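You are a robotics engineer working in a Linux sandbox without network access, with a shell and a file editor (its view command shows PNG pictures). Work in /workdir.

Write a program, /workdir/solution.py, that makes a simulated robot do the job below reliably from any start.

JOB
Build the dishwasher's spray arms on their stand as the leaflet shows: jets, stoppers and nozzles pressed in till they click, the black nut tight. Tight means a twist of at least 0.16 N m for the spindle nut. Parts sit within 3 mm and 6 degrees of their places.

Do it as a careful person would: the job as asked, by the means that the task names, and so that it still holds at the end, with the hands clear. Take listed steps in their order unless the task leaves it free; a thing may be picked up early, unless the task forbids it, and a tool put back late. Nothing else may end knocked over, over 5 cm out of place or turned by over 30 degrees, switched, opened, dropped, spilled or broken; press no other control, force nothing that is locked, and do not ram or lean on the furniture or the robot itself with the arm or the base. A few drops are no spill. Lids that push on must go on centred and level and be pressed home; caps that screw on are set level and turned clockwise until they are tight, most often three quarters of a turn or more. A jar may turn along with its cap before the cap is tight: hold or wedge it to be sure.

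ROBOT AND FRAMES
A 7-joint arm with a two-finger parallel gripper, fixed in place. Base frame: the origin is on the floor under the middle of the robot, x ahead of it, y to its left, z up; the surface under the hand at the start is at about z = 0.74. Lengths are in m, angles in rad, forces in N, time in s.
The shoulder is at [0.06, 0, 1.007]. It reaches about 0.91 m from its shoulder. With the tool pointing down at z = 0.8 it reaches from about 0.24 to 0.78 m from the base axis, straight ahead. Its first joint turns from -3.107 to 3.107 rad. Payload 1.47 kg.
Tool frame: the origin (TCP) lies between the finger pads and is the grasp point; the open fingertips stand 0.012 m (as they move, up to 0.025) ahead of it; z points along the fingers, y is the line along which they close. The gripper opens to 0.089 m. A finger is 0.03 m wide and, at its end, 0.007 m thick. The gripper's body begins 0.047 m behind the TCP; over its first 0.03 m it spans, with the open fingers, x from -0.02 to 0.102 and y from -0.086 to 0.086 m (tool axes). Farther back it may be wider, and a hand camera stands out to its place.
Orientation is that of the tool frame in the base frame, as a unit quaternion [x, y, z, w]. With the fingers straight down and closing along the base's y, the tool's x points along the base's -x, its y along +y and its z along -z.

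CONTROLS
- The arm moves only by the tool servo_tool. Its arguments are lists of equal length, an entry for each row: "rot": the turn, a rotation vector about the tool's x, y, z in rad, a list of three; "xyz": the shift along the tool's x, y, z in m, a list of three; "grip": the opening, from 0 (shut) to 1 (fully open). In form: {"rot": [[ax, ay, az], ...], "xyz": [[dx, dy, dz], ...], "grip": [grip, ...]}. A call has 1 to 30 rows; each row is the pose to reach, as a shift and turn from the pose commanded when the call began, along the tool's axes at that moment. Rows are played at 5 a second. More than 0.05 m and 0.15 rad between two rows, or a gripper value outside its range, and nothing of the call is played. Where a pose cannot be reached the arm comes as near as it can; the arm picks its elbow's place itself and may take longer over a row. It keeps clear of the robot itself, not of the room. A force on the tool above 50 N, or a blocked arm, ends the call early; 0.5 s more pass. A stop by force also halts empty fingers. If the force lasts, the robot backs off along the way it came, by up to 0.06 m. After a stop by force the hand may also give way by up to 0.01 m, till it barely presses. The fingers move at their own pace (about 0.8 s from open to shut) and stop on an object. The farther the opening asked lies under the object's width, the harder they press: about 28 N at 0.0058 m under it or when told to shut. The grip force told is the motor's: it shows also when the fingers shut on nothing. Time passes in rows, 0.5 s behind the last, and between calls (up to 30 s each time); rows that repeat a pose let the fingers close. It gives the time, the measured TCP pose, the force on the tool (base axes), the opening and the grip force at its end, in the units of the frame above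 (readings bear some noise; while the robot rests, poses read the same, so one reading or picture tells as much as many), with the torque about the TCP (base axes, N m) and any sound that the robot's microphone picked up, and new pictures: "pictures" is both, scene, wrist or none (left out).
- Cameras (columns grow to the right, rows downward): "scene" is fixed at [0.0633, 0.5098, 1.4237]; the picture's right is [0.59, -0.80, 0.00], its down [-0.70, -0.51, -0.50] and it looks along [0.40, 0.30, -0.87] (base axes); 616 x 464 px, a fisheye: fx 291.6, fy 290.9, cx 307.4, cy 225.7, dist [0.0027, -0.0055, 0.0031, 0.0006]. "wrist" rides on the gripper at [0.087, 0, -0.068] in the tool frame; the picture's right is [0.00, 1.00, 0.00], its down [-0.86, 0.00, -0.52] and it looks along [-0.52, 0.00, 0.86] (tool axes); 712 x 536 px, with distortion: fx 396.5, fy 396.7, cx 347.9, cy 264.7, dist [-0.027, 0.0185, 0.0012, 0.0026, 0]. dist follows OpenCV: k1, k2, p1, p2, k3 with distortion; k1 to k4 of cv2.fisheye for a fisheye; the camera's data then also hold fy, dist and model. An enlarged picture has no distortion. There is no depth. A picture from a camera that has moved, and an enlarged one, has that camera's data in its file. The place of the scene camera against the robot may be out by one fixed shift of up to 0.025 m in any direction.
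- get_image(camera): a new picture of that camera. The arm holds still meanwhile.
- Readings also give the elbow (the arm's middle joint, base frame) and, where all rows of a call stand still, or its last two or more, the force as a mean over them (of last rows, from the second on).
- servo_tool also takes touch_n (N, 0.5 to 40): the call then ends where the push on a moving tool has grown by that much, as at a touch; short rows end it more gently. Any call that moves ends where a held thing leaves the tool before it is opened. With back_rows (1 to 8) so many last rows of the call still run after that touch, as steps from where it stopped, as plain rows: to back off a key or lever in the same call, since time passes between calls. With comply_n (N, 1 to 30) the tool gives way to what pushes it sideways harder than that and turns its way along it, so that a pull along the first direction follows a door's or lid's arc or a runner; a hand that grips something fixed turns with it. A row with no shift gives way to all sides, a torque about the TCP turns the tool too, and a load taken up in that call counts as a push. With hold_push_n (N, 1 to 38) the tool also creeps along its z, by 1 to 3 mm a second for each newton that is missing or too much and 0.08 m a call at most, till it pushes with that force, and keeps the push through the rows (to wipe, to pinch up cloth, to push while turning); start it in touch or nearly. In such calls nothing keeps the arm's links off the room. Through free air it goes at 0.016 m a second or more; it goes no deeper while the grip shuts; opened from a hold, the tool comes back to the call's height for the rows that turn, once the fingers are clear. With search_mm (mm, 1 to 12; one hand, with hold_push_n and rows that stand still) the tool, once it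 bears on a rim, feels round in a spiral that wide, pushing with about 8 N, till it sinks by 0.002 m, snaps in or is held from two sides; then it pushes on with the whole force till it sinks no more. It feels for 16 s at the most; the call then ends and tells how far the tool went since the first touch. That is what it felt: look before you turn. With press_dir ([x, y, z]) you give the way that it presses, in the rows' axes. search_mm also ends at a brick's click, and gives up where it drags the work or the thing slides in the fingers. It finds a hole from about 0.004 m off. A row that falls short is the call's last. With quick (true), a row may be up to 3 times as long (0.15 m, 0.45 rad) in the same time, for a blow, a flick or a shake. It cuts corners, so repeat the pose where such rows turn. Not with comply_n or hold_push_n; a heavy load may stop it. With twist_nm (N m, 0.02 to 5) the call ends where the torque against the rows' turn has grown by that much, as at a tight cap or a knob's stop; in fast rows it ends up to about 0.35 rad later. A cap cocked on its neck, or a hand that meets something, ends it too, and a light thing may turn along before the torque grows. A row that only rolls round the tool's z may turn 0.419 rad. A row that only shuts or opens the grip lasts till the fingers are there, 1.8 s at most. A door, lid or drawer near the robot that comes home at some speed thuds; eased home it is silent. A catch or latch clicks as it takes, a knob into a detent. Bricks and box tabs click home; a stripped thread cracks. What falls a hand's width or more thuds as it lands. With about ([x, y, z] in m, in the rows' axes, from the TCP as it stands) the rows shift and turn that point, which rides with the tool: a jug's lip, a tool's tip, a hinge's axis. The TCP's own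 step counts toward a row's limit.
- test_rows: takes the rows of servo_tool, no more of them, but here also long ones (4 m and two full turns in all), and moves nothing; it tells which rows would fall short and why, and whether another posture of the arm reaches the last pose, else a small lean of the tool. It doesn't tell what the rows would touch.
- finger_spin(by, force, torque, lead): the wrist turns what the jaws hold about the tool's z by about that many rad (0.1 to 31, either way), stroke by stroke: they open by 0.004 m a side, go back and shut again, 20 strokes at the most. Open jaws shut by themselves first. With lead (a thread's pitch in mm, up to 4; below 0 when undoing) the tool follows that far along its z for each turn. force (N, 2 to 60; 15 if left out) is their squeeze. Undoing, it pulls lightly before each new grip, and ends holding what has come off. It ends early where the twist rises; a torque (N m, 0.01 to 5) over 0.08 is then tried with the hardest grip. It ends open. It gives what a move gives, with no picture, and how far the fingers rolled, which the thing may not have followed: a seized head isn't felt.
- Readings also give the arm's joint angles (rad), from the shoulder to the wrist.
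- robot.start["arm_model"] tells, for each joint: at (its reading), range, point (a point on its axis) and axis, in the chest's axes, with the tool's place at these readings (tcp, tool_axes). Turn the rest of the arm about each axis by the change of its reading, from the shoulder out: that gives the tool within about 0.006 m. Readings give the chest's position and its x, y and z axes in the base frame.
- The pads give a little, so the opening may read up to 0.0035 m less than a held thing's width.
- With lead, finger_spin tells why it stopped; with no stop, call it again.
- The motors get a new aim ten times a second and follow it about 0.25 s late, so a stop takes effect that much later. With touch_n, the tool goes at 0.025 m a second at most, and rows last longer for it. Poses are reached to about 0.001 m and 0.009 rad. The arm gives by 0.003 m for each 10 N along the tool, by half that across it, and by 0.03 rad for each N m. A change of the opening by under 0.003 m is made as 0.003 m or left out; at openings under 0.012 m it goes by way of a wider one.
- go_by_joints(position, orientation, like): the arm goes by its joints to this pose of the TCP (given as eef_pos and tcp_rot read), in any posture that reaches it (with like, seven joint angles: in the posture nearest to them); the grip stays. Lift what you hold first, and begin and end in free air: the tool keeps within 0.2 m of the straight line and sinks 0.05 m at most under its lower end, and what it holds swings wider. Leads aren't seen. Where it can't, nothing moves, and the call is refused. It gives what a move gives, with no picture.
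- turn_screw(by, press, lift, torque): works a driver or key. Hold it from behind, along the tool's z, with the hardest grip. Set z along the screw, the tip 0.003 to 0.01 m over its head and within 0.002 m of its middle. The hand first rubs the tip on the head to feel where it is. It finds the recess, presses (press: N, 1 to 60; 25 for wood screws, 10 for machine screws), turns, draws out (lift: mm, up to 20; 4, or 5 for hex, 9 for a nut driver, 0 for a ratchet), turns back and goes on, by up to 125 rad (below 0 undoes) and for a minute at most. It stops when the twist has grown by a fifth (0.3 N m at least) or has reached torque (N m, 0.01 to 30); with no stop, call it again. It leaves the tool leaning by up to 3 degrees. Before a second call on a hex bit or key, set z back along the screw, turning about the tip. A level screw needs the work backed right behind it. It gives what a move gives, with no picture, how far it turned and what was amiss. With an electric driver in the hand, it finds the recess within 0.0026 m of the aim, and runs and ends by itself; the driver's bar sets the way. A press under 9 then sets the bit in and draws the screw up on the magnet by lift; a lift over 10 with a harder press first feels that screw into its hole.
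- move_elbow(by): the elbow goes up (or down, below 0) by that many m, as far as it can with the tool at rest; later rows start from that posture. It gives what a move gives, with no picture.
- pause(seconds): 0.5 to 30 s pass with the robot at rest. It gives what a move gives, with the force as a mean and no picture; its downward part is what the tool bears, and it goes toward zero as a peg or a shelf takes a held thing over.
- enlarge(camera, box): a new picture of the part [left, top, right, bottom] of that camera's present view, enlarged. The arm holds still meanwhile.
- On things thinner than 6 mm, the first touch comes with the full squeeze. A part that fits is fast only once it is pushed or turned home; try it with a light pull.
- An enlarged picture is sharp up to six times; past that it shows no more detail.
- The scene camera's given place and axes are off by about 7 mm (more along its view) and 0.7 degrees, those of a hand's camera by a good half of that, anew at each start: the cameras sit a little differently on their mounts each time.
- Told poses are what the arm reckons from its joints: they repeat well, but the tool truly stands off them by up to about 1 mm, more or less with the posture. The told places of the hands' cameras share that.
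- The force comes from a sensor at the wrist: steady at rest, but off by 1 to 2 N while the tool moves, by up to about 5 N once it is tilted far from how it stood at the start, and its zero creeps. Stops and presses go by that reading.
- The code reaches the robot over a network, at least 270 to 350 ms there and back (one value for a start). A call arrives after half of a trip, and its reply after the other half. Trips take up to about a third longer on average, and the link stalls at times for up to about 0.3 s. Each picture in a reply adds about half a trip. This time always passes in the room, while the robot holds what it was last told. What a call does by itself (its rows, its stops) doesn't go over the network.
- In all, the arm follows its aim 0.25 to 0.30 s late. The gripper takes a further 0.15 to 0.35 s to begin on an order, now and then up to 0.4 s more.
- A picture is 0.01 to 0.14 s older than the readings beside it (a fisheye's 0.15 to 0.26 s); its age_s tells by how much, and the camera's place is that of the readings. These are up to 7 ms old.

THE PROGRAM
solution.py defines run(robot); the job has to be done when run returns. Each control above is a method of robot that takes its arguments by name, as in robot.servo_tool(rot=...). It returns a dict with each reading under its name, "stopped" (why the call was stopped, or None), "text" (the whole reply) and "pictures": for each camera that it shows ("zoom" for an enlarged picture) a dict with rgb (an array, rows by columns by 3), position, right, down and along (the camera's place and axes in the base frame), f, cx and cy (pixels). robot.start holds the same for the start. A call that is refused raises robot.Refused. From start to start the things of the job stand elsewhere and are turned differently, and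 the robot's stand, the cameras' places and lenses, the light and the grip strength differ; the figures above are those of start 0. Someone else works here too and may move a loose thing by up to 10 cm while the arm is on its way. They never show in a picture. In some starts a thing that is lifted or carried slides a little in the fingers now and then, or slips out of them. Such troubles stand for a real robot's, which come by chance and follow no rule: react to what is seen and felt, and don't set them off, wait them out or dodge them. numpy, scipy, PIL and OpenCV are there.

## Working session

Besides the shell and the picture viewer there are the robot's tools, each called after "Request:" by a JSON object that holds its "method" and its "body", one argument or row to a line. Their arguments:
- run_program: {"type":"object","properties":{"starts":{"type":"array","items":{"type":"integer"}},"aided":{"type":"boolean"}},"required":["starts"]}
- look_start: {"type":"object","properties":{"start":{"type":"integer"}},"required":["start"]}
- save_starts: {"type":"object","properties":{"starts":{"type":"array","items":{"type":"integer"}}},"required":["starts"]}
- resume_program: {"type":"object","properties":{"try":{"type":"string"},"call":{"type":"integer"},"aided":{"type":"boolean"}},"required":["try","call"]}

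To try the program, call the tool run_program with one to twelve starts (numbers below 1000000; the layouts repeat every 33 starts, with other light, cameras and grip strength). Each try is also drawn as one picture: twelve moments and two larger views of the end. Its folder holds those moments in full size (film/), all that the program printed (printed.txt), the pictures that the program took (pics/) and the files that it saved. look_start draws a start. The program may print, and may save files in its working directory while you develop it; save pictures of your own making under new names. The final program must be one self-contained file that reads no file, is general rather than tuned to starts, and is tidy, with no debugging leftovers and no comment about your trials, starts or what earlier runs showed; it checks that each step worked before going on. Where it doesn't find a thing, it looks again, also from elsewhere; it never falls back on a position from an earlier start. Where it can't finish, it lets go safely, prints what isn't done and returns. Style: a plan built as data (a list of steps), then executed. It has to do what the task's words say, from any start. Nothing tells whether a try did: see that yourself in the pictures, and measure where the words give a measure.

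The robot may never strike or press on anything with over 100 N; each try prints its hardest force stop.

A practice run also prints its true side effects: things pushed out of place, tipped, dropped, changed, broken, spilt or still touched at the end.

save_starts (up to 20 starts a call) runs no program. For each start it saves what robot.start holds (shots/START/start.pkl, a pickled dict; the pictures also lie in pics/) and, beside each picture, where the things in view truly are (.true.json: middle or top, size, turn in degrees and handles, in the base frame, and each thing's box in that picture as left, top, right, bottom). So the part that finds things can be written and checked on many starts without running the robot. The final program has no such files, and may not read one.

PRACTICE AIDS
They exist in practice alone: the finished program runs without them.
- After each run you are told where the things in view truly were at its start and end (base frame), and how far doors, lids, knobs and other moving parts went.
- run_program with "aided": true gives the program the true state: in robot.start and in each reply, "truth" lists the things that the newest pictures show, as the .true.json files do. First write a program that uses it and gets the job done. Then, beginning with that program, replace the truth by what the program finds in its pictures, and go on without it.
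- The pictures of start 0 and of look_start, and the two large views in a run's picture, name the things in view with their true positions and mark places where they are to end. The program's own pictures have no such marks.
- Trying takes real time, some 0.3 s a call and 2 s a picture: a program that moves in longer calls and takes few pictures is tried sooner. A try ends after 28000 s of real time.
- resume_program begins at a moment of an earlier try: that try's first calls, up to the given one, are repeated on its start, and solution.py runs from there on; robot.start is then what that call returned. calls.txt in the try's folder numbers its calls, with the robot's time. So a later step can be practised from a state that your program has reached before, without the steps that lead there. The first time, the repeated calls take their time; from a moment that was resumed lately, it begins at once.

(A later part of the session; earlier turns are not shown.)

```bash
cd /workdir; wc -l src/*.py; ls dev; cat src/e_arm.py
```

```text
   164 src/a_base.py
   332 src/b_view.py
   256 src/c_find.py
   224 src/d_bench.py
   191 src/e_arm.py
   242 src/f_grips.py
   169 src/g_hand.py
   579 src/h_job.py
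  2157 total
S.py
ba0.py
bench.pkl
c1.py
c2.py
c3.py
c4.py
c5.py
c6.py
c7.py
c8.py
cal0.npy
cam0.py
circ0.py
d1.py
data.py
e1.py
e10.py
e11.py
e12.py
e13.py
e2.py
e3.py
e4.py
e4h.py
e5.py
e6.py
e7.py
e8.py
e9.py
fcal.pkl
fcal.py
fcal2.py
fcal3.py
hard.pkl
kin.py
lib0.py
log.py
mk.py
mont.py
o1.py
p1.py
p2.py
p3.py
p4.py
p5.py
p6.py
rv.py
s1.py
slabs.pkl
sm.py
st.py
sub.py
syn.py
t1.py
t2.py
t3.py
t4.py
t5.py
v1.py
v2.py
v3.py
x0.py
x1.py
x2.py
x3.py
x4.py
x5.py


# ---------------------------------------------------------------------------------------------
# The arm: its shape, its postures and its ways
# ---------------------------------------------------------------------------------------------

MAST = np.array([-0.11, 0.17])  # where the robot's own mast stands


def box_points(x, y, z, step):
    points = grid(span(*x, step), span(*y, step), span(*z, step))
    low, high = points.min(0), points.max(0)
    return points[((points == low) | (points == high))[:, [0, 2]].any(1)]


def mirrored(points):
    return np.r_[points, points * [1, -1, 1]]


@lru_cache(maxsize=None)
def finger_points(opening):
    """Points on the fingers, in the tool's frame."""
    tip, y, half = fingertip(opening), opening / 2, PAD_HALF_WIDTH + 0.001
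    arc = span(0, np.pi / 2, 0.4)
    edge = np.r_[grid(span(0, half - PAD_CORNER, 0.003), [tip]),
                 np.c_[half - PAD_CORNER * (1 - np.sin(arc)), tip - PAD_CORNER * (1 - np.cos(arc))],
                 grid([half], span(tip - 0.045, tip - PAD_CORNER, 0.005))]
    edge = np.r_[edge, edge * [-1, 1]]
    plates = [np.insert(edge, 1, y + depth, axis=1) for depth in (0.0, 0.0037, 0.0073)]
    rib = box_points((-0.009, 0.009), (y + 0.011, y + 0.0145), (tip - 0.045, tip - 0.012), 0.006)
    joint = box_points((-0.018, 0.018), (y, y + 0.018), (tip - 0.06, tip - 0.042), 0.009)
    return mirrored(np.concatenate(plates + [rib, joint]))


@lru_cache(maxsize=None)
def body_points(opening):
    """Points on the rest of the hand and on its camera, in the tool's frame."""
    tip, y = fingertip(opening), opening / 2
    links = np.r_[box_points((-0.012, 0.012), (y, y + 0.03), (tip - 0.075, tip - 0.056), 0.012),
                  box_points((-0.008, 0.008), (0.05, 0.058 + 0.32 * opening), (-0.1, tip - 0.068), 0.012)]
    return np.r_[mirrored(links),
                 box_points((-0.021, 0.027), (-0.053, 0.053), (-0.077, -0.046), 0.012),
                 box_points((-0.027, 0.027), (-0.053, 0.053), (-0.15, -0.077), 0.012),
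                 box_points((-0.057, -0.033), (-0.03, 0.03), (-0.135, -0.087), 0.012),
                 box_points((0.075, 0.112), (-0.016, 0.016), (-0.1, -0.058), 0.016),
                 box_points((-0.05, 0.05), (-0.04, 0.04), (-0.25, -0.15), 0.025)]


def hand_points(opening):
    opening = round(opening, 3)
    return np.r_[finger_points(opening)[::5], body_points(opening)]


def off_mast(points, gap):
    return np.linalg.norm(points[:, :2] - MAST, axis=1).min() > gap


class Arm:
    """The arm's kinematics, from the model that the robot tells."""

    def __init__(self, start):
        model, chest = start["arm_model"], np.array(start["chest axes"]).T
        origin = np.array(start["chest position"]) - TABLE_HEIGHT * UP
        self.zero, self.limits = np.array(model["at"]), np.array(model["range"])
        self.points = np.array(model["point"]) @ chest.T + origin
        self.axes = np.array([unit(chest @ axis) for axis in model["axis"]])
        self.cross = np.array([np.cross(np.eye(3), axis) for axis in self.axes])
        self.cross2 = self.cross @ self.cross
        self.tcp = chest @ model["tcp"] + origin
        self.tool = Rotation.from_matrix(chest @ np.array(model["tool_axes"]).T).as_matrix()
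        self.shoulder = self.points[0]
        scene = start["pictures"].get("scene")
        self.scene_camera = np.array(scene["position"] if scene else 9 * UP) - TABLE_HEIGHT * UP

    def pose(self, q):
        """The TCP, the tool's axes, and each joint's place and axis."""
        change = (q - self.zero)[:, None, None]
        turns = np.eye(3) + np.sin(change) * self.cross + (1 - np.cos(change)) * self.cross2
        axes, shift = np.eye(3), np.zeros(3)
        joints, spins = np.empty((7, 3)), np.empty((7, 3))
        for i in range(7):
            joints[i], spins[i] = axes @ self.points[i] + shift, axes @ self.axes[i]
            axes = axes @ turns[i]
            shift = joints[i] - axes @ self.points[i]
        return axes @ self.tcp + shift, axes @ self.tool, joints, spins

    def solve(self, place, axes, seed, margin=0.1):
        """Joint angles for a pose, reached from the seed with the elbow kept as it is, or None."""
        q = np.array(seed, float)
        for count in range(50):
            tcp, tool, joints, spins = self.pose(q)
            error = np.append(place - tcp, 0.3 * cv2.Rodrigues(axes @ tool.T)[0])
            (a, b, c), (x, y, z) = spins.T, (tcp - joints).T
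            jacobian = np.array([b * z - c * y, c * x - a * z, a * y - b * x, 0.3 * a, 0.3 * b, 0.3 * c])
            inverse = jacobian.T @ np.linalg.inv(jacobian @ jacobian.T + 1e-4 * np.eye(6))
            pull = (seed[2] - q[2]) * np.eye(7)[2] * (count < 35)
            step = pull + inverse @ (error - jacobian @ pull)
            size = np.abs(step).max()
            q = np.clip(q + step * min(1.0, 0.4 / max(size, 1e-9)),
                        self.limits[:, 0] + margin, self.limits[:, 1] - margin)
            if size < 2e-3:
                break
        return q if np.linalg.norm(error) < 1e-3 else None

    def postures(self, place, axes):
        """The postures in which the arm reaches a pose with some reach to spare."""
        wrist = place - 0.247 * axes[:, 2] - self.shoulder
        if np.linalg.norm(wrist) > 0.72:
            return
        azimuth = bearing(wrist)
        roll = wrap(azimuth - bearing(np.cross(UP, axes[:, 1])))
        if axes[2, 2] < -0.55:
            swivel = np.clip(2.5 * (azimuth - 1.55), 0.0, 0.8)      # takes the elbow away from the mast
            seeds = [(azimuth - 0.8 * swivel, pitch, swivel, elbow, 0, bend, roll)
                     for pitch, elbow, bend in ((0.0, 1.7, 1.2), (0.0, 2.5, 0.2), (-0.4, 2.7, -0.3))]
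        else:
            side = np.sign(roll)
            seeds = [(azimuth - 0.8 * side * swivel, 0.5, side * swivel, 2.3, -side * 1.7, 1.2, side * 2.6)
                     for swivel in (0.0, 0.6)]
        found = []
        for seed in seeds:
            q = self.solve(place, axes, seed)
            if q is None or any(np.abs(q - other).max() < 0.3 for other in found):
                continue
            found.append(q)
            if self.follows(q, place + 0.012 * level(azimuth), axes) is not None:
                yield q

    def follows(self, q, place, axes):
        """The posture at a pose nearby, if the arm gets there without much ado."""
        near = self.solve(place, axes, q, 0.05)
        return near if near is not None and np.abs(near - q).max() < 0.5 else None

    def links_clear(self, q, obstacles, margin=0.022):
        tcp, tool, joints, _ = self.pose(q)
        flange = tcp - 0.247 * tool[:, 2]
        line = np.r_[np.linspace(joints[3], joints[5], 8), np.linspace(joints[5], flange, 3)]
        hand = np.linspace(flange, tcp, 4)
        return (obstacles.clears(line, 0.07) and self.off_own_body(hand, joints)
                and off_mast(np.linspace(self.shoulder, joints[3], 6), 0.115 + margin)
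                and off_mast(np.r_[line, hand], 0.085 + margin)
                and np.linalg.norm(np.r_[line, hand] - self.scene_camera, axis=1).min() > 0.14)

    def off_own_body(self, points, joints):
        body = np.r_[np.linspace(self.shoulder - 0.3 * UP, self.shoulder, 5),
                     np.linspace(self.shoulder, joints[3], 5)]
        return np.linalg.norm(points[:, None] - body, axis=2).min() > 0.14

    def clear(self, q, points, obstacles, margin):
        tcp, tool = self.pose(q)[:2]
        return obstacles.clears(tcp + points @ tool.T, margin) and self.links_clear(q, obstacles, margin)

    def ways(self, start, goal, points, obstacles):
        """Lists of postures that lead to the goal, clear of the obstacles."""
        margin = next((m for m in (0.03, 0.02, 0.012, 0.006) if
                       all(self.clear(q, points, obstacles, m + 0.002) for q in (start, goal))), 0.003)

        def free(a, b):
            count = 2 + int(np.abs(b - a).max() / 0.03)
            shares = np.random.default_rng(0).permutation(np.linspace(0, 1, count)[1:-1])
            return all(self.clear(a + share * (b - a), points, obstacles, margin) for share in shares)

        def raised(q, lift):
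            tcp, tool = self.pose(q)[:2]
            return self.solve(tcp + lift * UP, tool, q, 0.03)

        def routes():
            yield []
            for lift in (0.05, 0.1, 0.18):
                ends = [raised(start, lift), raised(goal, lift)]
                middle = raised((start + goal) / 2, lift)
                yield from ([middle], ends[:1], ends[1:], ends, [ends[0], middle, ends[1]])
            chance = np.random.default_rng(1)
            for _ in range(150):
                middle = (start + goal) / 2 + chance.normal(0, [0.3, 0.3, 0.1, 0.4, 0.5, 0.5, 0.5])
                middle = np.clip(middle, self.limits[:, 0] + 0.1, self.limits[:, 1] - 0.1)
                yield [middle] if chance.random() < 0.5 else [raised(start, 0.08), middle, raised(goal, 0.08)]

        for route in routes():
            way = [start, *route, goal]
            if all(q is not None for q in route) and all(free(a, b) for a, b in zip(way, way[1:])):
                yield [q for a, b in zip(way, way[1:]) for q in self.legs(a, b)]

    def legs(self, a, b):
        """A move by the joints, cut into legs on which the tool keeps near a straight line."""
        track = np.array([self.pose(a + share * (b - a))[0] for share in np.linspace(0, 1, 7)])
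        bulge = np.linalg.norm(track - np.linspace(track[0], track[-1], 7), axis=1).max()
        sag = min(track[0, 2], track[-1, 2]) - track[:, 2].min()
        if bulge < 0.1 and sag < 0.025 and np.abs(b - a).max() < 1.7:
            return [b]
        return self.legs(a, (a + b) / 2) + self.legs((a + b) / 2, b)
```

```bash
cd /workdir; cat src/f_grips.py
```

```text
# ---------------------------------------------------------------------------------------------
# Choosing grips and poses
# ---------------------------------------------------------------------------------------------

HOVER = 0.06
SHOULDER_GAP = 0.003            # how much of a peg's head stays below the pads
ARM_GRIP_OFFSET = {WASH_ARM: 0.04, RINSE_ARM: 0.035}
ALLOWANCES = ((0.005, 0.002, 0.003), (0.003, 0.0015, 0.003), (0.002, 0.0005, 0.0018))   # play, margin, bite
PEG_STANDOFFS = (0.085, 0.0)    # from these the hole shows beyond the fingertips, or between the fingers
TIP_OVER = 0.57                 # a part is tipped over by going from this lean to the opposite one


@dataclass
class Reach:
    """A pose of the tool, and the posture from which it is approached."""
    place: np.ndarray
    axes: np.ndarray
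    posture: np.ndarray


@dataclass
class Hold:
    """A way to take a part: `point` on it is to lie `shift` along the pads from their middle."""
    heading: float
    width: float
    point: np.ndarray
    shift: float = 0.0
    lean: float = 0.0
    roll: float = 0.0
    ready: bool = False         # whether the part can be fitted straight from this hold
    easy: bool = True


@dataclass
class Grip(Reach):
    hold: Hold
    opening: float


@dataclass
class Landing(Reach):
    outcome: Thing              # how the part will lie


def bite(point, opening):
    """How deep a point in the tool's frame lies within the pads' outline."""
    x = abs(point[0]) - (PAD_HALF_WIDTH - PAD_CORNER)
    z = point[2] - (fingertip(opening) - PAD_CORNER)
    return PAD_CORNER - np.hypot(max(x, 0), max(z, 0)) - min(max(x, z), 0)


def is_toppled(part):
    """Pegs are gripped lying and the other parts standing."""
    return isinstance(part.kind, Round) and part.lying != bool(part.kind.stem)


def surface(thing):
    """Points on a thing, for keeping it clear while it is carried."""
    kind = thing.kind
    if isinstance(kind, Round):
        return np.concatenate(shells(kind, thing.centre, thing.axis))[::2]
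    local = grid(span(-kind.length / 2, kind.length / 2, 0.015), [-kind.width / 2, kind.width / 2],
                 [-kind.height / 2])
    return thing.centre + local @ np.array([thing.axis, thing.across, UP])


class Planner:
    """Finds poses that the arm can reach without touching anything."""

    def __init__(self, arm, bench):
        self.arm, self.bench = arm, bench

    def outward(self, place):
        return bearing(place - self.arm.shoulder)

    def headings(self, place, step=0.35):
        """All headings, those that leave the wrist least twisted first."""
        twists = sorted(np.arange(-8 * 0.35, 8.1 * 0.35, step), key=abs)
        return [self.outward(place) + twist for twist in twists]

    def reaches(self, place, axes, opening, obstacles, approach=HOVER * UP):
        """The ways to bring the hand to a pose from `place + approach`."""
        if obstacles.clears(place + body_points(round(opening, 3)) @ axes.T, 0.004):
            for q in self.arm.postures(place, axes):
                before = self.arm.follows(q, place + approach, axes)
                if before is not None and all(self.arm.links_clear(end, obstacles) for end in (q, before)):
                    yield Reach(place, axes, before)

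    def viewpoints(self, target, height, twists=(0.0, 0.5, -0.5)):
        """Poses from which the camera looks down on a place, from as nearly above as can be."""
        obstacles, heading = self.bench.obstacles(), self.outward(target)
        distance = apart(target, self.arm.shoulder)
        for back, up, twist in product((0.0, 0.05, 0.1, 0.16, 0.24), (0.0, 0.05), twists):
            camera = at_height(target, height + up) + (max(distance - back, 0.34) - distance) * level(heading)
            lean = CAMERA_DOWN + 0.7 * np.arctan2(back, height)
            axes = tool_axes(heading + twist, lean)
            place = camera - axes @ CAMERA_PLACE
            if obstacles.clears(place + hand_points(FULL_OPENING) @ axes.T, 0.025):
                yield from self.reaches(place, axes, FULL_OPENING, obstacles, 0 * UP)

    def holds(self, part):
        """The ways to take a part, the best first."""
        kind, direction = part.kind, bearing(part.axis)
        if isinstance(kind, Slab):
            for roll, extra, side in product((0.0, 0.08, -0.08, 0.16, -0.16), (0.0, 0.008, 0.016), (0, np.pi)):
                yield Hold(direction + side, kind.width, part.centre, -ARM_GRIP_OFFSET[kind] - extra,
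                           roll=roll, ready=True)
            return
        if part.lying:
            plain = [Hold(direction + side, 2 * kind.radius, part.centre + 0.002 * part.axis) for side in (0, np.pi)]
        else:
            plain = [Hold(heading, 2 * kind.radius, part.centre + 0.2 * kind.length * UP)
                     for heading in self.headings(part.centre)]
        awkward = plain
        if part.lying and kind.stem:
            edge = part.centre + (kind.stem_length + SHOULDER_GAP - kind.length / 2) * part.axis
            for roll in (0.0, 0.08, -0.08):
                yield Hold(direction, 2 * kind.radius, edge, -PAD_HALF_WIDTH, -kind.grip_lean, roll, True)
            awkward = [replace(h, point=part.centre + d * part.axis) for d in (0.007, -0.007) for h in plain]
            plain += [Hold(direction + side, kind.length, part.centre) for side in (np.pi / 2, -np.pi / 2)]
            awkward += plain
        elif is_toppled(part):
            for lean, shift, hold in product((-TIP_OVER, TIP_OVER), (0.0, 0.003, -0.003), plain):
                yield replace(hold, lean=lean, shift=shift)
        else:
            yield from (replace(hold, ready=True) for hold in plain)
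        leans = (0.3, -0.3, 0.55, -0.55, 0.8, 0.95)
        poses = [(0.0, 0.0), (0.0, 0.009), (0.0, -0.009)] + [(lean, -0.01 * np.sign(lean)) for lean in leans]
        corners_only = list(product((0.0, *leans), (0.012, -0.012)))
        tiers = [(plain, poses, (0.0, 0.3, -0.3), (0.0,)),
                 (awkward, poses + corners_only, (0.0, 0.3, -0.3, 0.6, -0.6), (0.0, 0.16, -0.16))]
        for easy, (holds, poses, skews, rolls) in zip((True, False), tiers):
            for skew, roll, (lean, shift), hold in product(skews if part.lying else (0.0,), rolls, poses, holds):
                yield Hold(hold.heading + skew, hold.width + 0.012 * abs(skew), hold.point, shift, lean, roll,
                           easy=easy)

    def grip(self, part, hold, obstacles, play, margin, least_bite):
        """The grip that gives a hold, with the fingers as low as they can go, or None."""
        axes, opening = tool_axes(hold.heading, hold.lean, hold.roll), round(hold.width + 2 * play, 3)
        place = hold.point - axes @ [hold.shift, 0.0, fingertip(opening) - PAD_CORNER]
        lift = obstacles.depth(place + finger_points(opening) @ axes.T, margin)
        place = place + (lift + (0.003 if part.kind is NUT else 0.001)) * UP
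        local = axes.T @ (hold.point - place)
        place = place + local[1] * axes[:, 1] * [1, 1, 0]
        if hold.ready:
            firm = fingertip(opening) - local[2] > (0.0027 if part.lying or part.kind is RING else 0.006)
        else:
            firm = bite(local, opening) > least_bite
        reach = next(self.reaches(place, axes, opening, obstacles), None) if firm else None
        return reach and Grip(**vars(reach), hold=hold, opening=opening)

    def grips(self, part, stacked=None, ready=False, easy=False):
        """The grips on a part, the best first, now or once `stacked` parts are on the spindle."""
        obstacles = self.bench.obstacles([part], stacked)
        for (is_ready, is_easy), holds in groupby(self.holds(part), lambda hold: (hold.ready, hold.easy)):
            if is_ready < ready or is_easy < easy:
                return
            for allowance, hold in product(ALLOWANCES, holds):
                grip = self.grip(part, hold, obstacles, *allowance)
                if grip is not None:
                    yield grip

    def has_grip(self, part, stacked=None, ready=False, easy=False):
        return next(self.grips(part, stacked, ready, easy), None) is not None

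    def free_spots(self, near, without=()):
        """Places on the table that are easy to reach and stay clear of the work, the nearest first."""
        bench = self.bench
        spots = at_height(self.arm.shoulder, 0.0) + grid(span(-0.66, 0.66, 0.02), span(-0.66, 0.66, 0.02), [0.0])
        radius = np.hypot(*(spots - self.arm.shoulder)[:, :2].T)
        spots = spots[(radius > 0.32) & (radius < 0.66) & (bench.chart.patch.read(bench.chart.table, spots) > 0)]
        room = bench.obstacles(without, len(STACK)).distances(spots).min(1)
        cost = np.hypot(*(spots - near)[:, :2].T) - 8 * np.minimum(room, 0.06)
        return (spots[i] for i in np.argsort(cost) if room[i] > 0.028 and bench.on_table(spots[i], 0.05))

    def landings(self, part, grip):
        """Poses in which to put a held part down so that it can be gripped for fitting."""
        kind, obstacles = part.kind, self.bench.obstacles()
        tipped = abs(grip.hold.lean) == TIP_OVER
        lean = -grip.hold.lean if tipped else grip.hold.lean
        held = (surface(part) - grip.place) @ grip.axes
        centre, axis = grip.axes.T @ (part.centre - grip.place), grip.axes.T @ part.axis
        for spot in islice(self.free_spots(part.centre), 60):
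            for heading in self.headings(spot, 0.7):
                axes = tool_axes(heading, lean, grip.hold.roll)
                fingers = finger_points(grip.opening) @ axes.T
                place = at_height(spot - axes @ centre, -min((held @ axes.T)[:, 2].min(), fingers[:, 2].min() - 0.0008))
                pointing = axes @ axis
                pointing = level(bearing(pointing)) if abs(pointing[2]) < 0.7 else UP
                outcomes = [resting(kind, spot, side * pointing, 0.0) for side in ((1, -1) if tipped else (1,))]
                if not obstacles.clears(place + fingers + 0.004 * UP, 0.003):
                    continue
                reach = next(self.reaches(place, axes, grip.opening, obstacles), None)
                if reach is not None and all(self.has_grip(p, len(STACK), not is_toppled(p)) for p in outcomes):
                    yield Landing(**vars(reach), outcome=outcomes[0])

    def from_above(self, point, headings, opening=0.0):
        """Poses with the fingertips straight down at a point."""
        obstacles = self.bench.obstacles()
        for heading in sorted(headings, key=lambda heading: abs(wrap(heading - self.outward(point)))):
            yield from self.reaches(point + fingertip(opening) * UP, tool_axes(heading), opening, obstacles)

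    def lowest_over_spindle(self, kind):
        """How low the TCP may go with a part on the spindle, which passes between the fingers."""
        return 0.0 if isinstance(kind, Slab) else SPINDLE_TOP - 0.038

    def spindle_poses(self, kind, foot, seat):
        """Poses that hold a part on its seat; `foot` is the foot of its bore in the tool's frame."""
        bench = self.bench
        headings = self.headings(bench.stand.centre)
        if isinstance(kind, Slab):
            along = bearing(bench.stand.axis if kind is WASH_ARM else bench.stand.across)
            headings = sorted((along, along + np.pi), key=lambda heading: abs(wrap(heading - headings[0])))
        for heading in headings:
            axes = tool_axes(heading)
            place = at_height(bench.stand.centre, seat) - axes @ foot
            hover = place + (SPINDLE_TOP + 0.025 - seat) * UP
            place[2] = max(place[2], self.lowest_over_spindle(kind))
            yield from self.reaches(place, axes, 0.05, bench.obstacles(), hover - place)

    def peg_poses(self, arm_kind, distance, tip, lean, peg):
        """Poses that hold a peg upright and home in a hole; `tip` is its tip in the tool's frame."""
        bench, found = self.bench, []
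        hole, obstacles = bench.hole(arm_kind, distance), bench.obstacles()
        opening = round(2 * peg.radius + 0.006, 3)
        square = bearing(bench.arm_on_stand(arm_kind).across)
        for side, skew in product((0, np.pi), span(-1.1, 1.1, 0.1)):
            heading = square + side + skew
            axes = tool_axes(heading, lean)
            place = hole - peg.stem_length * UP - axes @ tip
            give = (0.012 if arm_kind is RINSE_ARM else 0.002) * UP
            if (obstacles.depth(place + finger_points(opening) @ axes.T, 0.002) > 0.003
                    or not obstacles.clears(place - give + body_points(opening) @ axes.T, 0.003)):
                continue
            for back in PEG_STANDOFFS:
                for reach in self.reaches(place, axes, opening, obstacles, 0.04 * UP - back * level(heading)):
                    spare = np.min(np.abs(self.arm.limits - reach.posture[:, None]))
                    cost = abs(skew) + 0.5 * abs(reach.posture[2]) - 5 * min(spare, 0.25) - 10 * back
                    found.append((cost, reach))
        return [reach for _, reach in sorted(found, key=lambda entry: entry[0])]
```

```bash
cd /workdir; cat src/g_hand.py; sed -n 1,300p src/h_job.py
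```

```text
# ---------------------------------------------------------------------------------------------
# Moving and looking
# ---------------------------------------------------------------------------------------------

GIVE = 0.0003                   # how far the arm gives for each newton
CARRY_STEP = 0.02               # how far a held part is carried in one row


@dataclass
class Held:
    """A part in the fingers.  Its middle, axis and surface are in the tool's frame."""
    part: Thing                 # as it lay
    grip: Grip
    centre: np.ndarray
    axis: np.ndarray
    points: np.ndarray

    @property
    def half(self):
        """From the middle to the top."""
        return self.axis * thickness(self.part.kind) / 2

    @property
    def foot(self):
        return self.centre - self.half

    @property
    def upright_lean(self):
        """The lean of the tool at which the part stands upright."""
        return np.arctan2(self.axis[0], -self.axis[2])


class Hand:
    """The robot's controls, in terms of places and of the tool's axes."""

    def __init__(self, robot, arm):
        self.robot, self.arm, self.optics = robot, arm, Optics()
        self.lens = robot.start["pictures"]["wrist"]
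        self.asked, self.held = FULL_OPENING, None
        self.clicks = 0             # catches heard to take, less those heard to let go
        self.read(robot.start)
        self.aim, self.aim_axes = self.place, self.axes
        self.rest_force = self.force

    @property
    def origin(self):
        return self.optics.table_height * UP

    @property
    def push(self):
        """The force on the tool, less the one that it had in free air."""
        return self.force - self.rest_force

    def read(self, reply):
        self.place = np.array(reply["eef_pos"]) - self.origin
        self.axes = Rotation.from_quat(reply["tcp_rot"]).as_matrix()
        self.joints, self.opening = np.array(reply["joint angles"]), reply["opening"]
        self.force, self.torque = np.array(reply["wrist_force"]), np.array(reply["torque"])
        self.stopped = reply.get("stopped") or ""
        heard = str(reply.get("heard", ""))
        self.clicks += heard.count("snap") + heard.count("click") - heard.count("pop")

    def take_note(self, reply, may_stop=False):
        """Reads a move's reply.  Returns whether the move ended early, as it may."""
        self.read(reply)
        if self.stopped:
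            self.aim, self.aim_axes = self.place - GIVE * self.push * UP, self.axes
        if self.held is not None and (self.opening < 0.004 or "left the tool" in self.stopped):
            self.held = None
            raise Mishap("the part slipped out of the fingers")
        if self.stopped and (not may_stop or "limit" in self.stopped or "blocked" in self.stopped):
            raise Mishap(self.stopped)
        return bool(self.stopped)

    def play(self, poses, may_stop, **feeling):
        """Leads the tool through poses, five a second.  Returns whether that ended early, as it may."""
        reply = self.robot.servo_tool(rot=[rotvec(self.aim_axes.T @ axes).tolist() for _, axes in poses],
                                      xyz=[((place - self.aim) @ self.aim_axes).tolist() for place, _ in poses],
                                      grip=[self.asked / FULL_OPENING] * len(poses), **feeling)
        self.aim, self.aim_axes = poses[-1]
        return self.take_note(reply, may_stop)

    def move(self, place=None, axes=None, opening=None, step=0.03, rest=0, sway=0.0, **feeling):
        """A straight move, which may end in a small level circle of radius `sway`.

        Returns whether what `feeling` asks for ended it early.
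        """
        place = self.aim if place is None else place
        axes = self.aim_axes if axes is None else axes
        self.asked = self.asked if opening is None else min(opening, FULL_OPENING)
        shift, spin = place - self.aim, rotvec(self.aim_axes.T @ axes)
        count = np.ceil(max(np.linalg.norm(shift) / step, np.linalg.norm(spin) / 0.14, 1))
        after = [(place + sway * aside, axes) for aside in circle(UP, 7) if sway] + [(place, axes)] * rest
        way = [(self.aim + share * shift, self.aim_axes @ turn(share * spin))
               for share in np.linspace(0, 1, int(min(count, 30 - len(after))) + 1)[1:]]
        return self.play(way + after, bool(feeling), **feeling)

    def shift(self, by, **options):
        return self.move(self.aim + by, **options)

    def open_to(self, opening):
        self.held = None
        if abs(opening - self.asked) > 0.001:
            self.move(opening=opening)

    def tare(self):
        self.move(rest=2)
        self.rest_force = self.force

    def spin(self, **options):
        """Turns what is in the jaws stroke by stroke.  Returns whether the twist ended it."""
        self.held = None
        self.take_note(self.robot.finger_spin(**options), True)
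        self.aim, self.aim_axes, self.asked = self.place, self.axes, self.opening
        return bool(self.stopped)

    def go(self, posture, obstacles):
        """Goes to a posture by the joints, round the obstacles.  Returns whether there was a way."""
        points = hand_points(self.opening)
        if self.held is not None:
            points = np.r_[points, self.held.points]
        for skipped in range(4):
            way = next(islice(self.arm.ways(self.joints, posture, points, obstacles), skipped, None), None)
            if way is None:
                break
            if all((self.held is None and self.go_by_joints(q)) or self.glide(q) for q in way):
                return True
        return False

    def go_by_joints(self, posture):
        place, axes = self.arm.pose(posture)[:2]
        try:
            reply = self.robot.go_by_joints(position=(place + self.origin).tolist(), like=posture.tolist(),
                                            orientation=Rotation.from_matrix(axes).as_quat().tolist())
        except self.robot.Refused:
            return False
        self.aim, self.aim_axes = place, axes
        self.take_note(reply)
        self.rest_force = self.force
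        return True

    def glide(self, posture):
        """Goes the joints' way gently, led by the tool.  Returns whether the tool got there."""
        stages = np.linspace(self.joints, posture, 2 + int(np.abs(posture - self.joints).max() / 0.7))
        for start, end in zip(stages, stages[1:]):
            (here, facing), (there, axes) = self.arm.pose(start)[:2], self.arm.pose(end)[:2]
            count = max(np.linalg.norm(there - here) / CARRY_STEP, np.linalg.norm(rotvec(facing.T @ axes)) / 0.11)
            poses = [self.arm.pose(q)[:2] for q in np.linspace(start, end, min(int(count), 29) + 2)[1:]]
            fell_short = self.play(poses, True)
            if fell_short or np.abs(self.joints - end).max() > 0.35:
                if not self.go_by_joints(end) and fell_short:
                    return False
        self.rest_force = self.force
        return True

    def picture(self):
        return View(self.robot.get_image(camera="wrist")["pictures"]["wrist"], self.optics, self.opening)

    def zoom(self, point, half):
        """An enlarged picture that reaches about `half` round a point."""
        ray = CAMERA_AXES.T @ (self.axes.T @ (point - self.place) - CAMERA_PLACE)
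        size = np.array(self.lens["rgb"].shape[1::-1])
        reach = np.minimum(self.lens["f"] * half / ray[2] * size / size[1], size / 2)
        middle = self.lens["f"] * ray[:2] / ray[2] + [self.lens["cx"], self.lens["cy"]]
        middle = np.clip(middle, reach, size - reach)
        box = [int(edge) for edge in (*(middle - reach), *(middle + reach))]
        return View(self.robot.enlarge(camera="wrist", box=box)["pictures"]["zoom"], self.optics, self.opening)


# ---------------------------------------------------------------------------------------------
# Fetching parts
# ---------------------------------------------------------------------------------------------

SURVEY_HEIGHT, LOOK_HEIGHT = 0.42, 0.26
SURVEY = ((-0.25, -0.12), (-0.33, 0.08), (0.0, 0.08), (0.33, 0.08), (0.25, -0.12))
WIDER_SURVEY = ((0.55, -0.15), (0.6, 0.1), (0.35, 0.3), (0.15, 0.0), (0.0, -0.2), (-0.15, 0.0),
                (-0.35, 0.3), (-0.6, 0.1), (-0.55, -0.15))


class Fetcher:
    """Finds the parts, and takes them up in a grip from which they can be fitted."""

    def __init__(self, robot):
        self.arm = Arm(robot.start)
        self.hand, self.bench = Hand(robot, self.arm), Bench(self.arm.shoulder)
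        self.planner = Planner(self.arm, self.bench)
        self.tried = []             # the places where a part has been gone for

    def travel(self, reaches, what):
        """Goes to the first of the poses that there is a way to."""
        for reach in islice(reaches, 5):
            if self.hand.go(reach.posture, self.bench.obstacles()):
                return reach
        raise Mishap(f"there is no way to {what}")

    def look(self, target, height):
        self.travel(self.planner.viewpoints(target, height), "a point of view")
        self.hand.open_to(FULL_OPENING)
        return self.hand.picture()

    def look_round(self, spots):
        """Views of spots that are given along and across the stand."""
        stand, views = self.bench.stand, []
        for along, across in spots:
            try:
                views.append(self.look(stand.centre + along * stand.axis + across * stand.across, SURVEY_HEIGHT))
            except Mishap:
                self.hand.shift(0.02 * UP)
        return views

    def find_stand(self):
        hand, shoulder, views = self.hand, self.arm.shoulder, []
        heading = self.planner.outward(hand.place)
        for swing in (0.0, 0.55, -0.55, 1.1, -1.1, -1.65):
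            views.append(self.look(shoulder + 0.47 * level(heading + np.copysign(1, heading) * swing), 0.46))
            hand.optics.table_tint = table_tint(views)
            stand, score = Chart(views, shoulder, 0.9).locate(PLATE)
            if score > 0.7:
                break
        else:
            raise Mishap("the stand isn't to be seen")
        if stand.across @ (stand.centre - shoulder) < 0:
            stand.axis = -stand.axis
        self.bench.stand = stand
        views += self.look_round(SURVEY)
        hand.optics.table_tint, hand.optics.mount = table_tint(views), find_mount(views)
        self.bench.read_survey(views)
        self.measure_stand()

    def measure_stand(self):
        """The plate's direction and, from several sides, the place of the spindle."""
        hand, bench, sightings = self.hand, self.bench, []
        view = self.look(bench.stand.centre, 0.3)
        near, _ = Chart([view], bench.stand.centre, 0.25, cell=0.002).refine(bench.stand)
        stand = measure_stand(view, near)
        top = at_height(stand.centre, BOSS_TOP)
        for side in (0, 1, -1):
            if side:
                self.travel(self.planner.viewpoints(top, 0.3, side * np.array([1.5, 1.2, 0.9])), "a point of view")
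            view = hand.zoom(top, 0.04)
            boss = find_rim(view, top, BOSS_RADIUS, 0.01, 0.0004)
            if boss is None:
                raise Mishap("the stand's spindle isn't to be seen")
            sightings.append((view, boss))
        bench.stand = Thing(PLATE, at_height(square_mount(hand.optics, sightings), PLATE.height / 2), stand.axis)

    def see_rinse_arm(self):
        """Measures which way the rinse arm points; it turns freely on the spindle."""
        arm = self.bench.arm_on_stand(RINSE_ARM)
        axis = measure_rinse_arm(self.look(arm.centre, 0.38), arm)
        if axis is None:
            raise Mishap("the rinse arm isn't to be seen")
        self.bench.rinse_axis = axis
        return replace(arm, axis=axis)

    def survey(self, wanted=None):
        """Looks over the whole table, and farther round if a wanted kind of part doesn't show."""
        if RINSE_ARM in dict(STACK[:self.bench.stacked]):
            self.see_rinse_arm()
        views = self.look_round(SURVEY)
        self.bench.read_survey(views)
        if wanted is not None and not self.bench.loose(wanted):
            self.bench.read_survey(views + self.look_round(WIDER_SURVEY))

    def find(self, kind):
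        """The loose part of a kind that is easiest to take."""
        if not self.bench.loose(kind):
            self.survey(kind)
        parts = self.bench.loose(kind)
        if not parts:
            raise Mishap(f"no {kind.name} is to be seen")
        return self.choose(parts, lambda part: not self.planner.has_grip(part, ready=True))

    def choose(self, parts, is_hard):
        """Of the parts least often gone for, an easy one near the stand."""
        part = min(parts, key=lambda part: (self.tries(part), is_hard(part),
                                            apart(part.centre, self.bench.stand.centre)))
        self.tried.append(part.centre)
        return part

    def tries(self, part):
        return sum(apart(part.centre, place) < 0.012 for place in self.tried)

    def review(self, part):
        """The part and its neighbours as they lie now, from above."""
        bench = self.bench
        view = self.look(part.centre, 0.36 if isinstance(part.kind, Slab) else LOOK_HEIGHT)
        if bench.slab_moved(view):
            raise Mishap("things have been moved")
        bench.note_parts(view, 0.22)
        if isinstance(part.kind, Slab):
            bench.slabs[part.kind] = Chart([view], part.centre, 0.25, cell=0.002).refine(part)[0]
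        now = min(bench.loose(part.kind), key=lambda other: apart(other.centre, part.centre), default=None)
        if now is None or apart(now.centre, part.centre) > 0.12:
            raise Mishap(f"the {part.kind.name} isn't where it was")
        if isinstance(now.kind, Round):
            self.refit(now, None)
        return now

    def refit(self, part, axes):
        """Measures the part in an enlarged picture, if it shows; it may rest along any of the axes."""
        bench, kind = self.bench, part.kind
        view = self.hand.zoom(part.centre, 0.04)
        if isinstance(kind, Round):
            hidden = bench.lookalikes(kind)
            if share_shown(view, part, hidden) < 0.65:
                return
            fitted, score = fit_part(view, kind, part.centre, bench.support(part.centre), hidden, axes)
            if score < 0.55:
                raise Mishap(f"the {kind.name} isn't where it was")
            part.centre, part.axis, part.seen_from = fitted.centre, fitted.axis, fitted.seen_from
        if isinstance(kind, Slab) or not (kind.stem or part.lying):
            half = thickness(kind) / 2 * UP
            top = find_rim(view, part.centre + half, kind.face, 0.012 if isinstance(kind, Slab) else 0.004)
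            if top is not None:
                part.centre = top - half
            elif isinstance(kind, Slab):
                raise Mishap(f"the {kind.name} isn't where it was")

    def hover_over(self, part):
        """Brings the open fingers over the part.  Returns the grip that they are set for."""
        hand = self.hand
        for _ in range(3):
            first = next(self.planner.grips(part), None)
            if first is None:
                break
            hand.open_to(first.opening)
            came_by = self.travel(self.planner.grips(part), f"the {part.kind.name}")
            self.refit(part, [part.axis])
            for grip in islice(self.planner.grips(part), 12):
                if (grip.hold.ready >= came_by.hold.ready and np.abs(grip.posture - came_by.posture).max() < 0.3
                        and np.linalg.norm(rotvec(grip.axes.T @ came_by.axes)) < 0.3):
                    hand.move(grip.place + HOVER * UP, grip.axes, grip.opening)
                    return grip
        raise Mishap(f"the fingers find no room at the {part.kind.name}")

    def go_down(self, grip):
        """Lowers the open fingers, feeling to both sides for a way past what they touch."""
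        hand = self.hand
        for aside in (0.0, 0.0015, -0.0015, 0.003, -0.003):
            place = grip.place + aside * grip.axes[:, 1] * [1, 1, 0]
            if aside:
                hand.move(at_height(place, hand.aim[2]))
            if not hand.move(place, touch_n=4):
                return
            low_enough = hand.place[2] < place[2] + 0.0015
            hand.move(at_height(hand.aim, hand.place[2] + (0.001 if low_enough else 0.004)))
            if low_enough:
                return
        raise Mishap("the fingers met something")

    def pick_up(self, part):
        hand, kind = self.hand, part.kind
        grip = self.hover_over(part)
        self.go_down(grip)
        hand.move(opening=0.0)
        if hand.opening < 0.004 or (grip.hold.ready and not -0.004 < hand.opening - grip.hold.width < 0.003):
            hand.open_to(grip.opening)
            raise Mishap(f"the fingers missed the {kind.name}")
        place, in_plane = at_height(grip.place, hand.aim[2]), np.array([1, 0, 1])
        axis = UP if isinstance(kind, Slab) else part.axis
        hand.held = Held(part, grip, (part.centre - place) @ grip.axes * in_plane,
                         unit(axis @ grip.axes * in_plane + [1e-9, 0, 0]), (surface(part) - place) @ grip.axes)
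        self.bench.remove(part)
        hand.shift(HOVER * UP, step=0.015)

    def put_down(self):
        """Lays the held part on a free spot, where it is easy to take."""
        hand, held = self.hand, self.hand.held
        landing = self.travel(self.planner.landings(held.part, held.grip), "a free spot")
        hand.move(landing.place + 0.02 * UP)
        hand.move(landing.place - 0.001 * UP, touch_n=2.5)
        hand.move(at_height(hand.aim, hand.place[2] + 0.0005))
        hand.open_to(max(held.grip.opening, hand.opening + 0.008))
        self.bench.add(landing.outcome)
        hand.shift(HOVER * UP, step=0.015)
        return landing.outcome

    def make_room(self, part):
        """Puts away the nearest neighbour of a part that the fingers can't get at."""
        others = [other for other in self.bench.parts
                  if other is not part and apart(other.centre, part.centre) < 0.08]
        for other in sorted(others, key=lambda other: apart(other.centre, part.centre)):
            if self.planner.has_grip(other):
                self.pick_up(other)
                self.put_down()
                return

    def take(self, kind):
        part = self.find(kind)
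        for _ in range(4):
            part = self.review(part)
            if not self.planner.has_grip(part):
                self.make_room(part)
            self.pick_up(part)
            if self.hand.held.grip.hold.ready:
                return self.hand.held
            part = self.put_down()
        raise Mishap(f"the {kind.name} can't be gripped for fitting")

    def clear_stand(self):
        """Moves the parts that the spray arms would cover."""
        bench, planner = self.bench, self.planner
        bench.note_parts(self.look(bench.stand.centre, 0.3), 0.27)
        for _ in range(len(bench.parts)):
            covered = [part for part in bench.parts if apart(part.centre, bench.stand.centre) < 0.27
                       and self.tries(part) < 4 and not planner.has_grip(part, STACKED_BEFORE[part.kind], easy=True)]
            if not covered:
                return
            part = self.review(self.choose(covered, lambda part: not planner.has_grip(part, easy=True)))
            if planner.has_grip(part):
                self.pick_up(part)
                self.put_down()
            else:
                self.make_room(part)

    def recover(self):
        """Gets clear after a mishap, empties the fingers and looks at all anew."""
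        hand = self.hand
        hand.shift(np.clip(0.17 - hand.place[2], 0.0, HOVER) * UP, step=0.015)
        if hand.held is not None:
            self.put_down()
        if self.bench.chart is not None:
            self.survey()

    def let_go(self):
        """Sets a part that is still held down on whatever is under it."""
        hand = self.hand
        if hand.held is not None:
            hand.move(at_height(hand.aim, 0.02), touch_n=2.5)
            hand.open_to(hand.opening + 0.01)
            hand.shift(HOVER * UP, step=0.015)


# ---------------------------------------------------------------------------------------------
# Fitting parts
# ---------------------------------------------------------------------------------------------

FIRM_PUSH = 33                  # more newtons than any peg needs


class Builder(Fetcher):
    """Fits the parts to the stand."""

    def check_held(self, view=None):
        """Brings the held part's place in the fingers up to date."""
        hand, held = self.hand, self.hand.held
        top, kind = held.centre + held.half, held.part.kind
        view = view or hand.zoom(hand.place + hand.axes @ top, kind.face + 0.014)
        found = measure_held(view, top, held.axis, top_rims(kind))
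        if found is None:
            raise Mishap(f"the {kind.name} doesn't sit right in the fingers")
        slide, axis, ray = found[0] - top, found[1], unit(top - CAMERA_PLACE)
        aside = slide - (slide @ ray) * ray
        if np.arccos(min(axis @ held.axis, 1.0)) > 0.08:
            held.axis = unit(axis * [1, 0, 1])
        trust = 1.0 if np.linalg.norm(aside) > 0.0015 else 0.7 * isinstance(kind, Round)
        held.centre = top + aside + trust * (slide - aside) - held.half

    def lower(self, height, force=5):
        """Lowers the held part's foot to a height, giving way to the sides.  Returns how far above it it stops."""
        hand, held = self.hand, self.hand.held
        goal = height - (hand.aim_axes @ held.foot)[2]
        for _ in range(5):
            if not hand.move(at_height(hand.aim, goal - 0.002), step=0.004, touch_n=force):
                break
            if hand.place[2] < goal + 0.0015:
```

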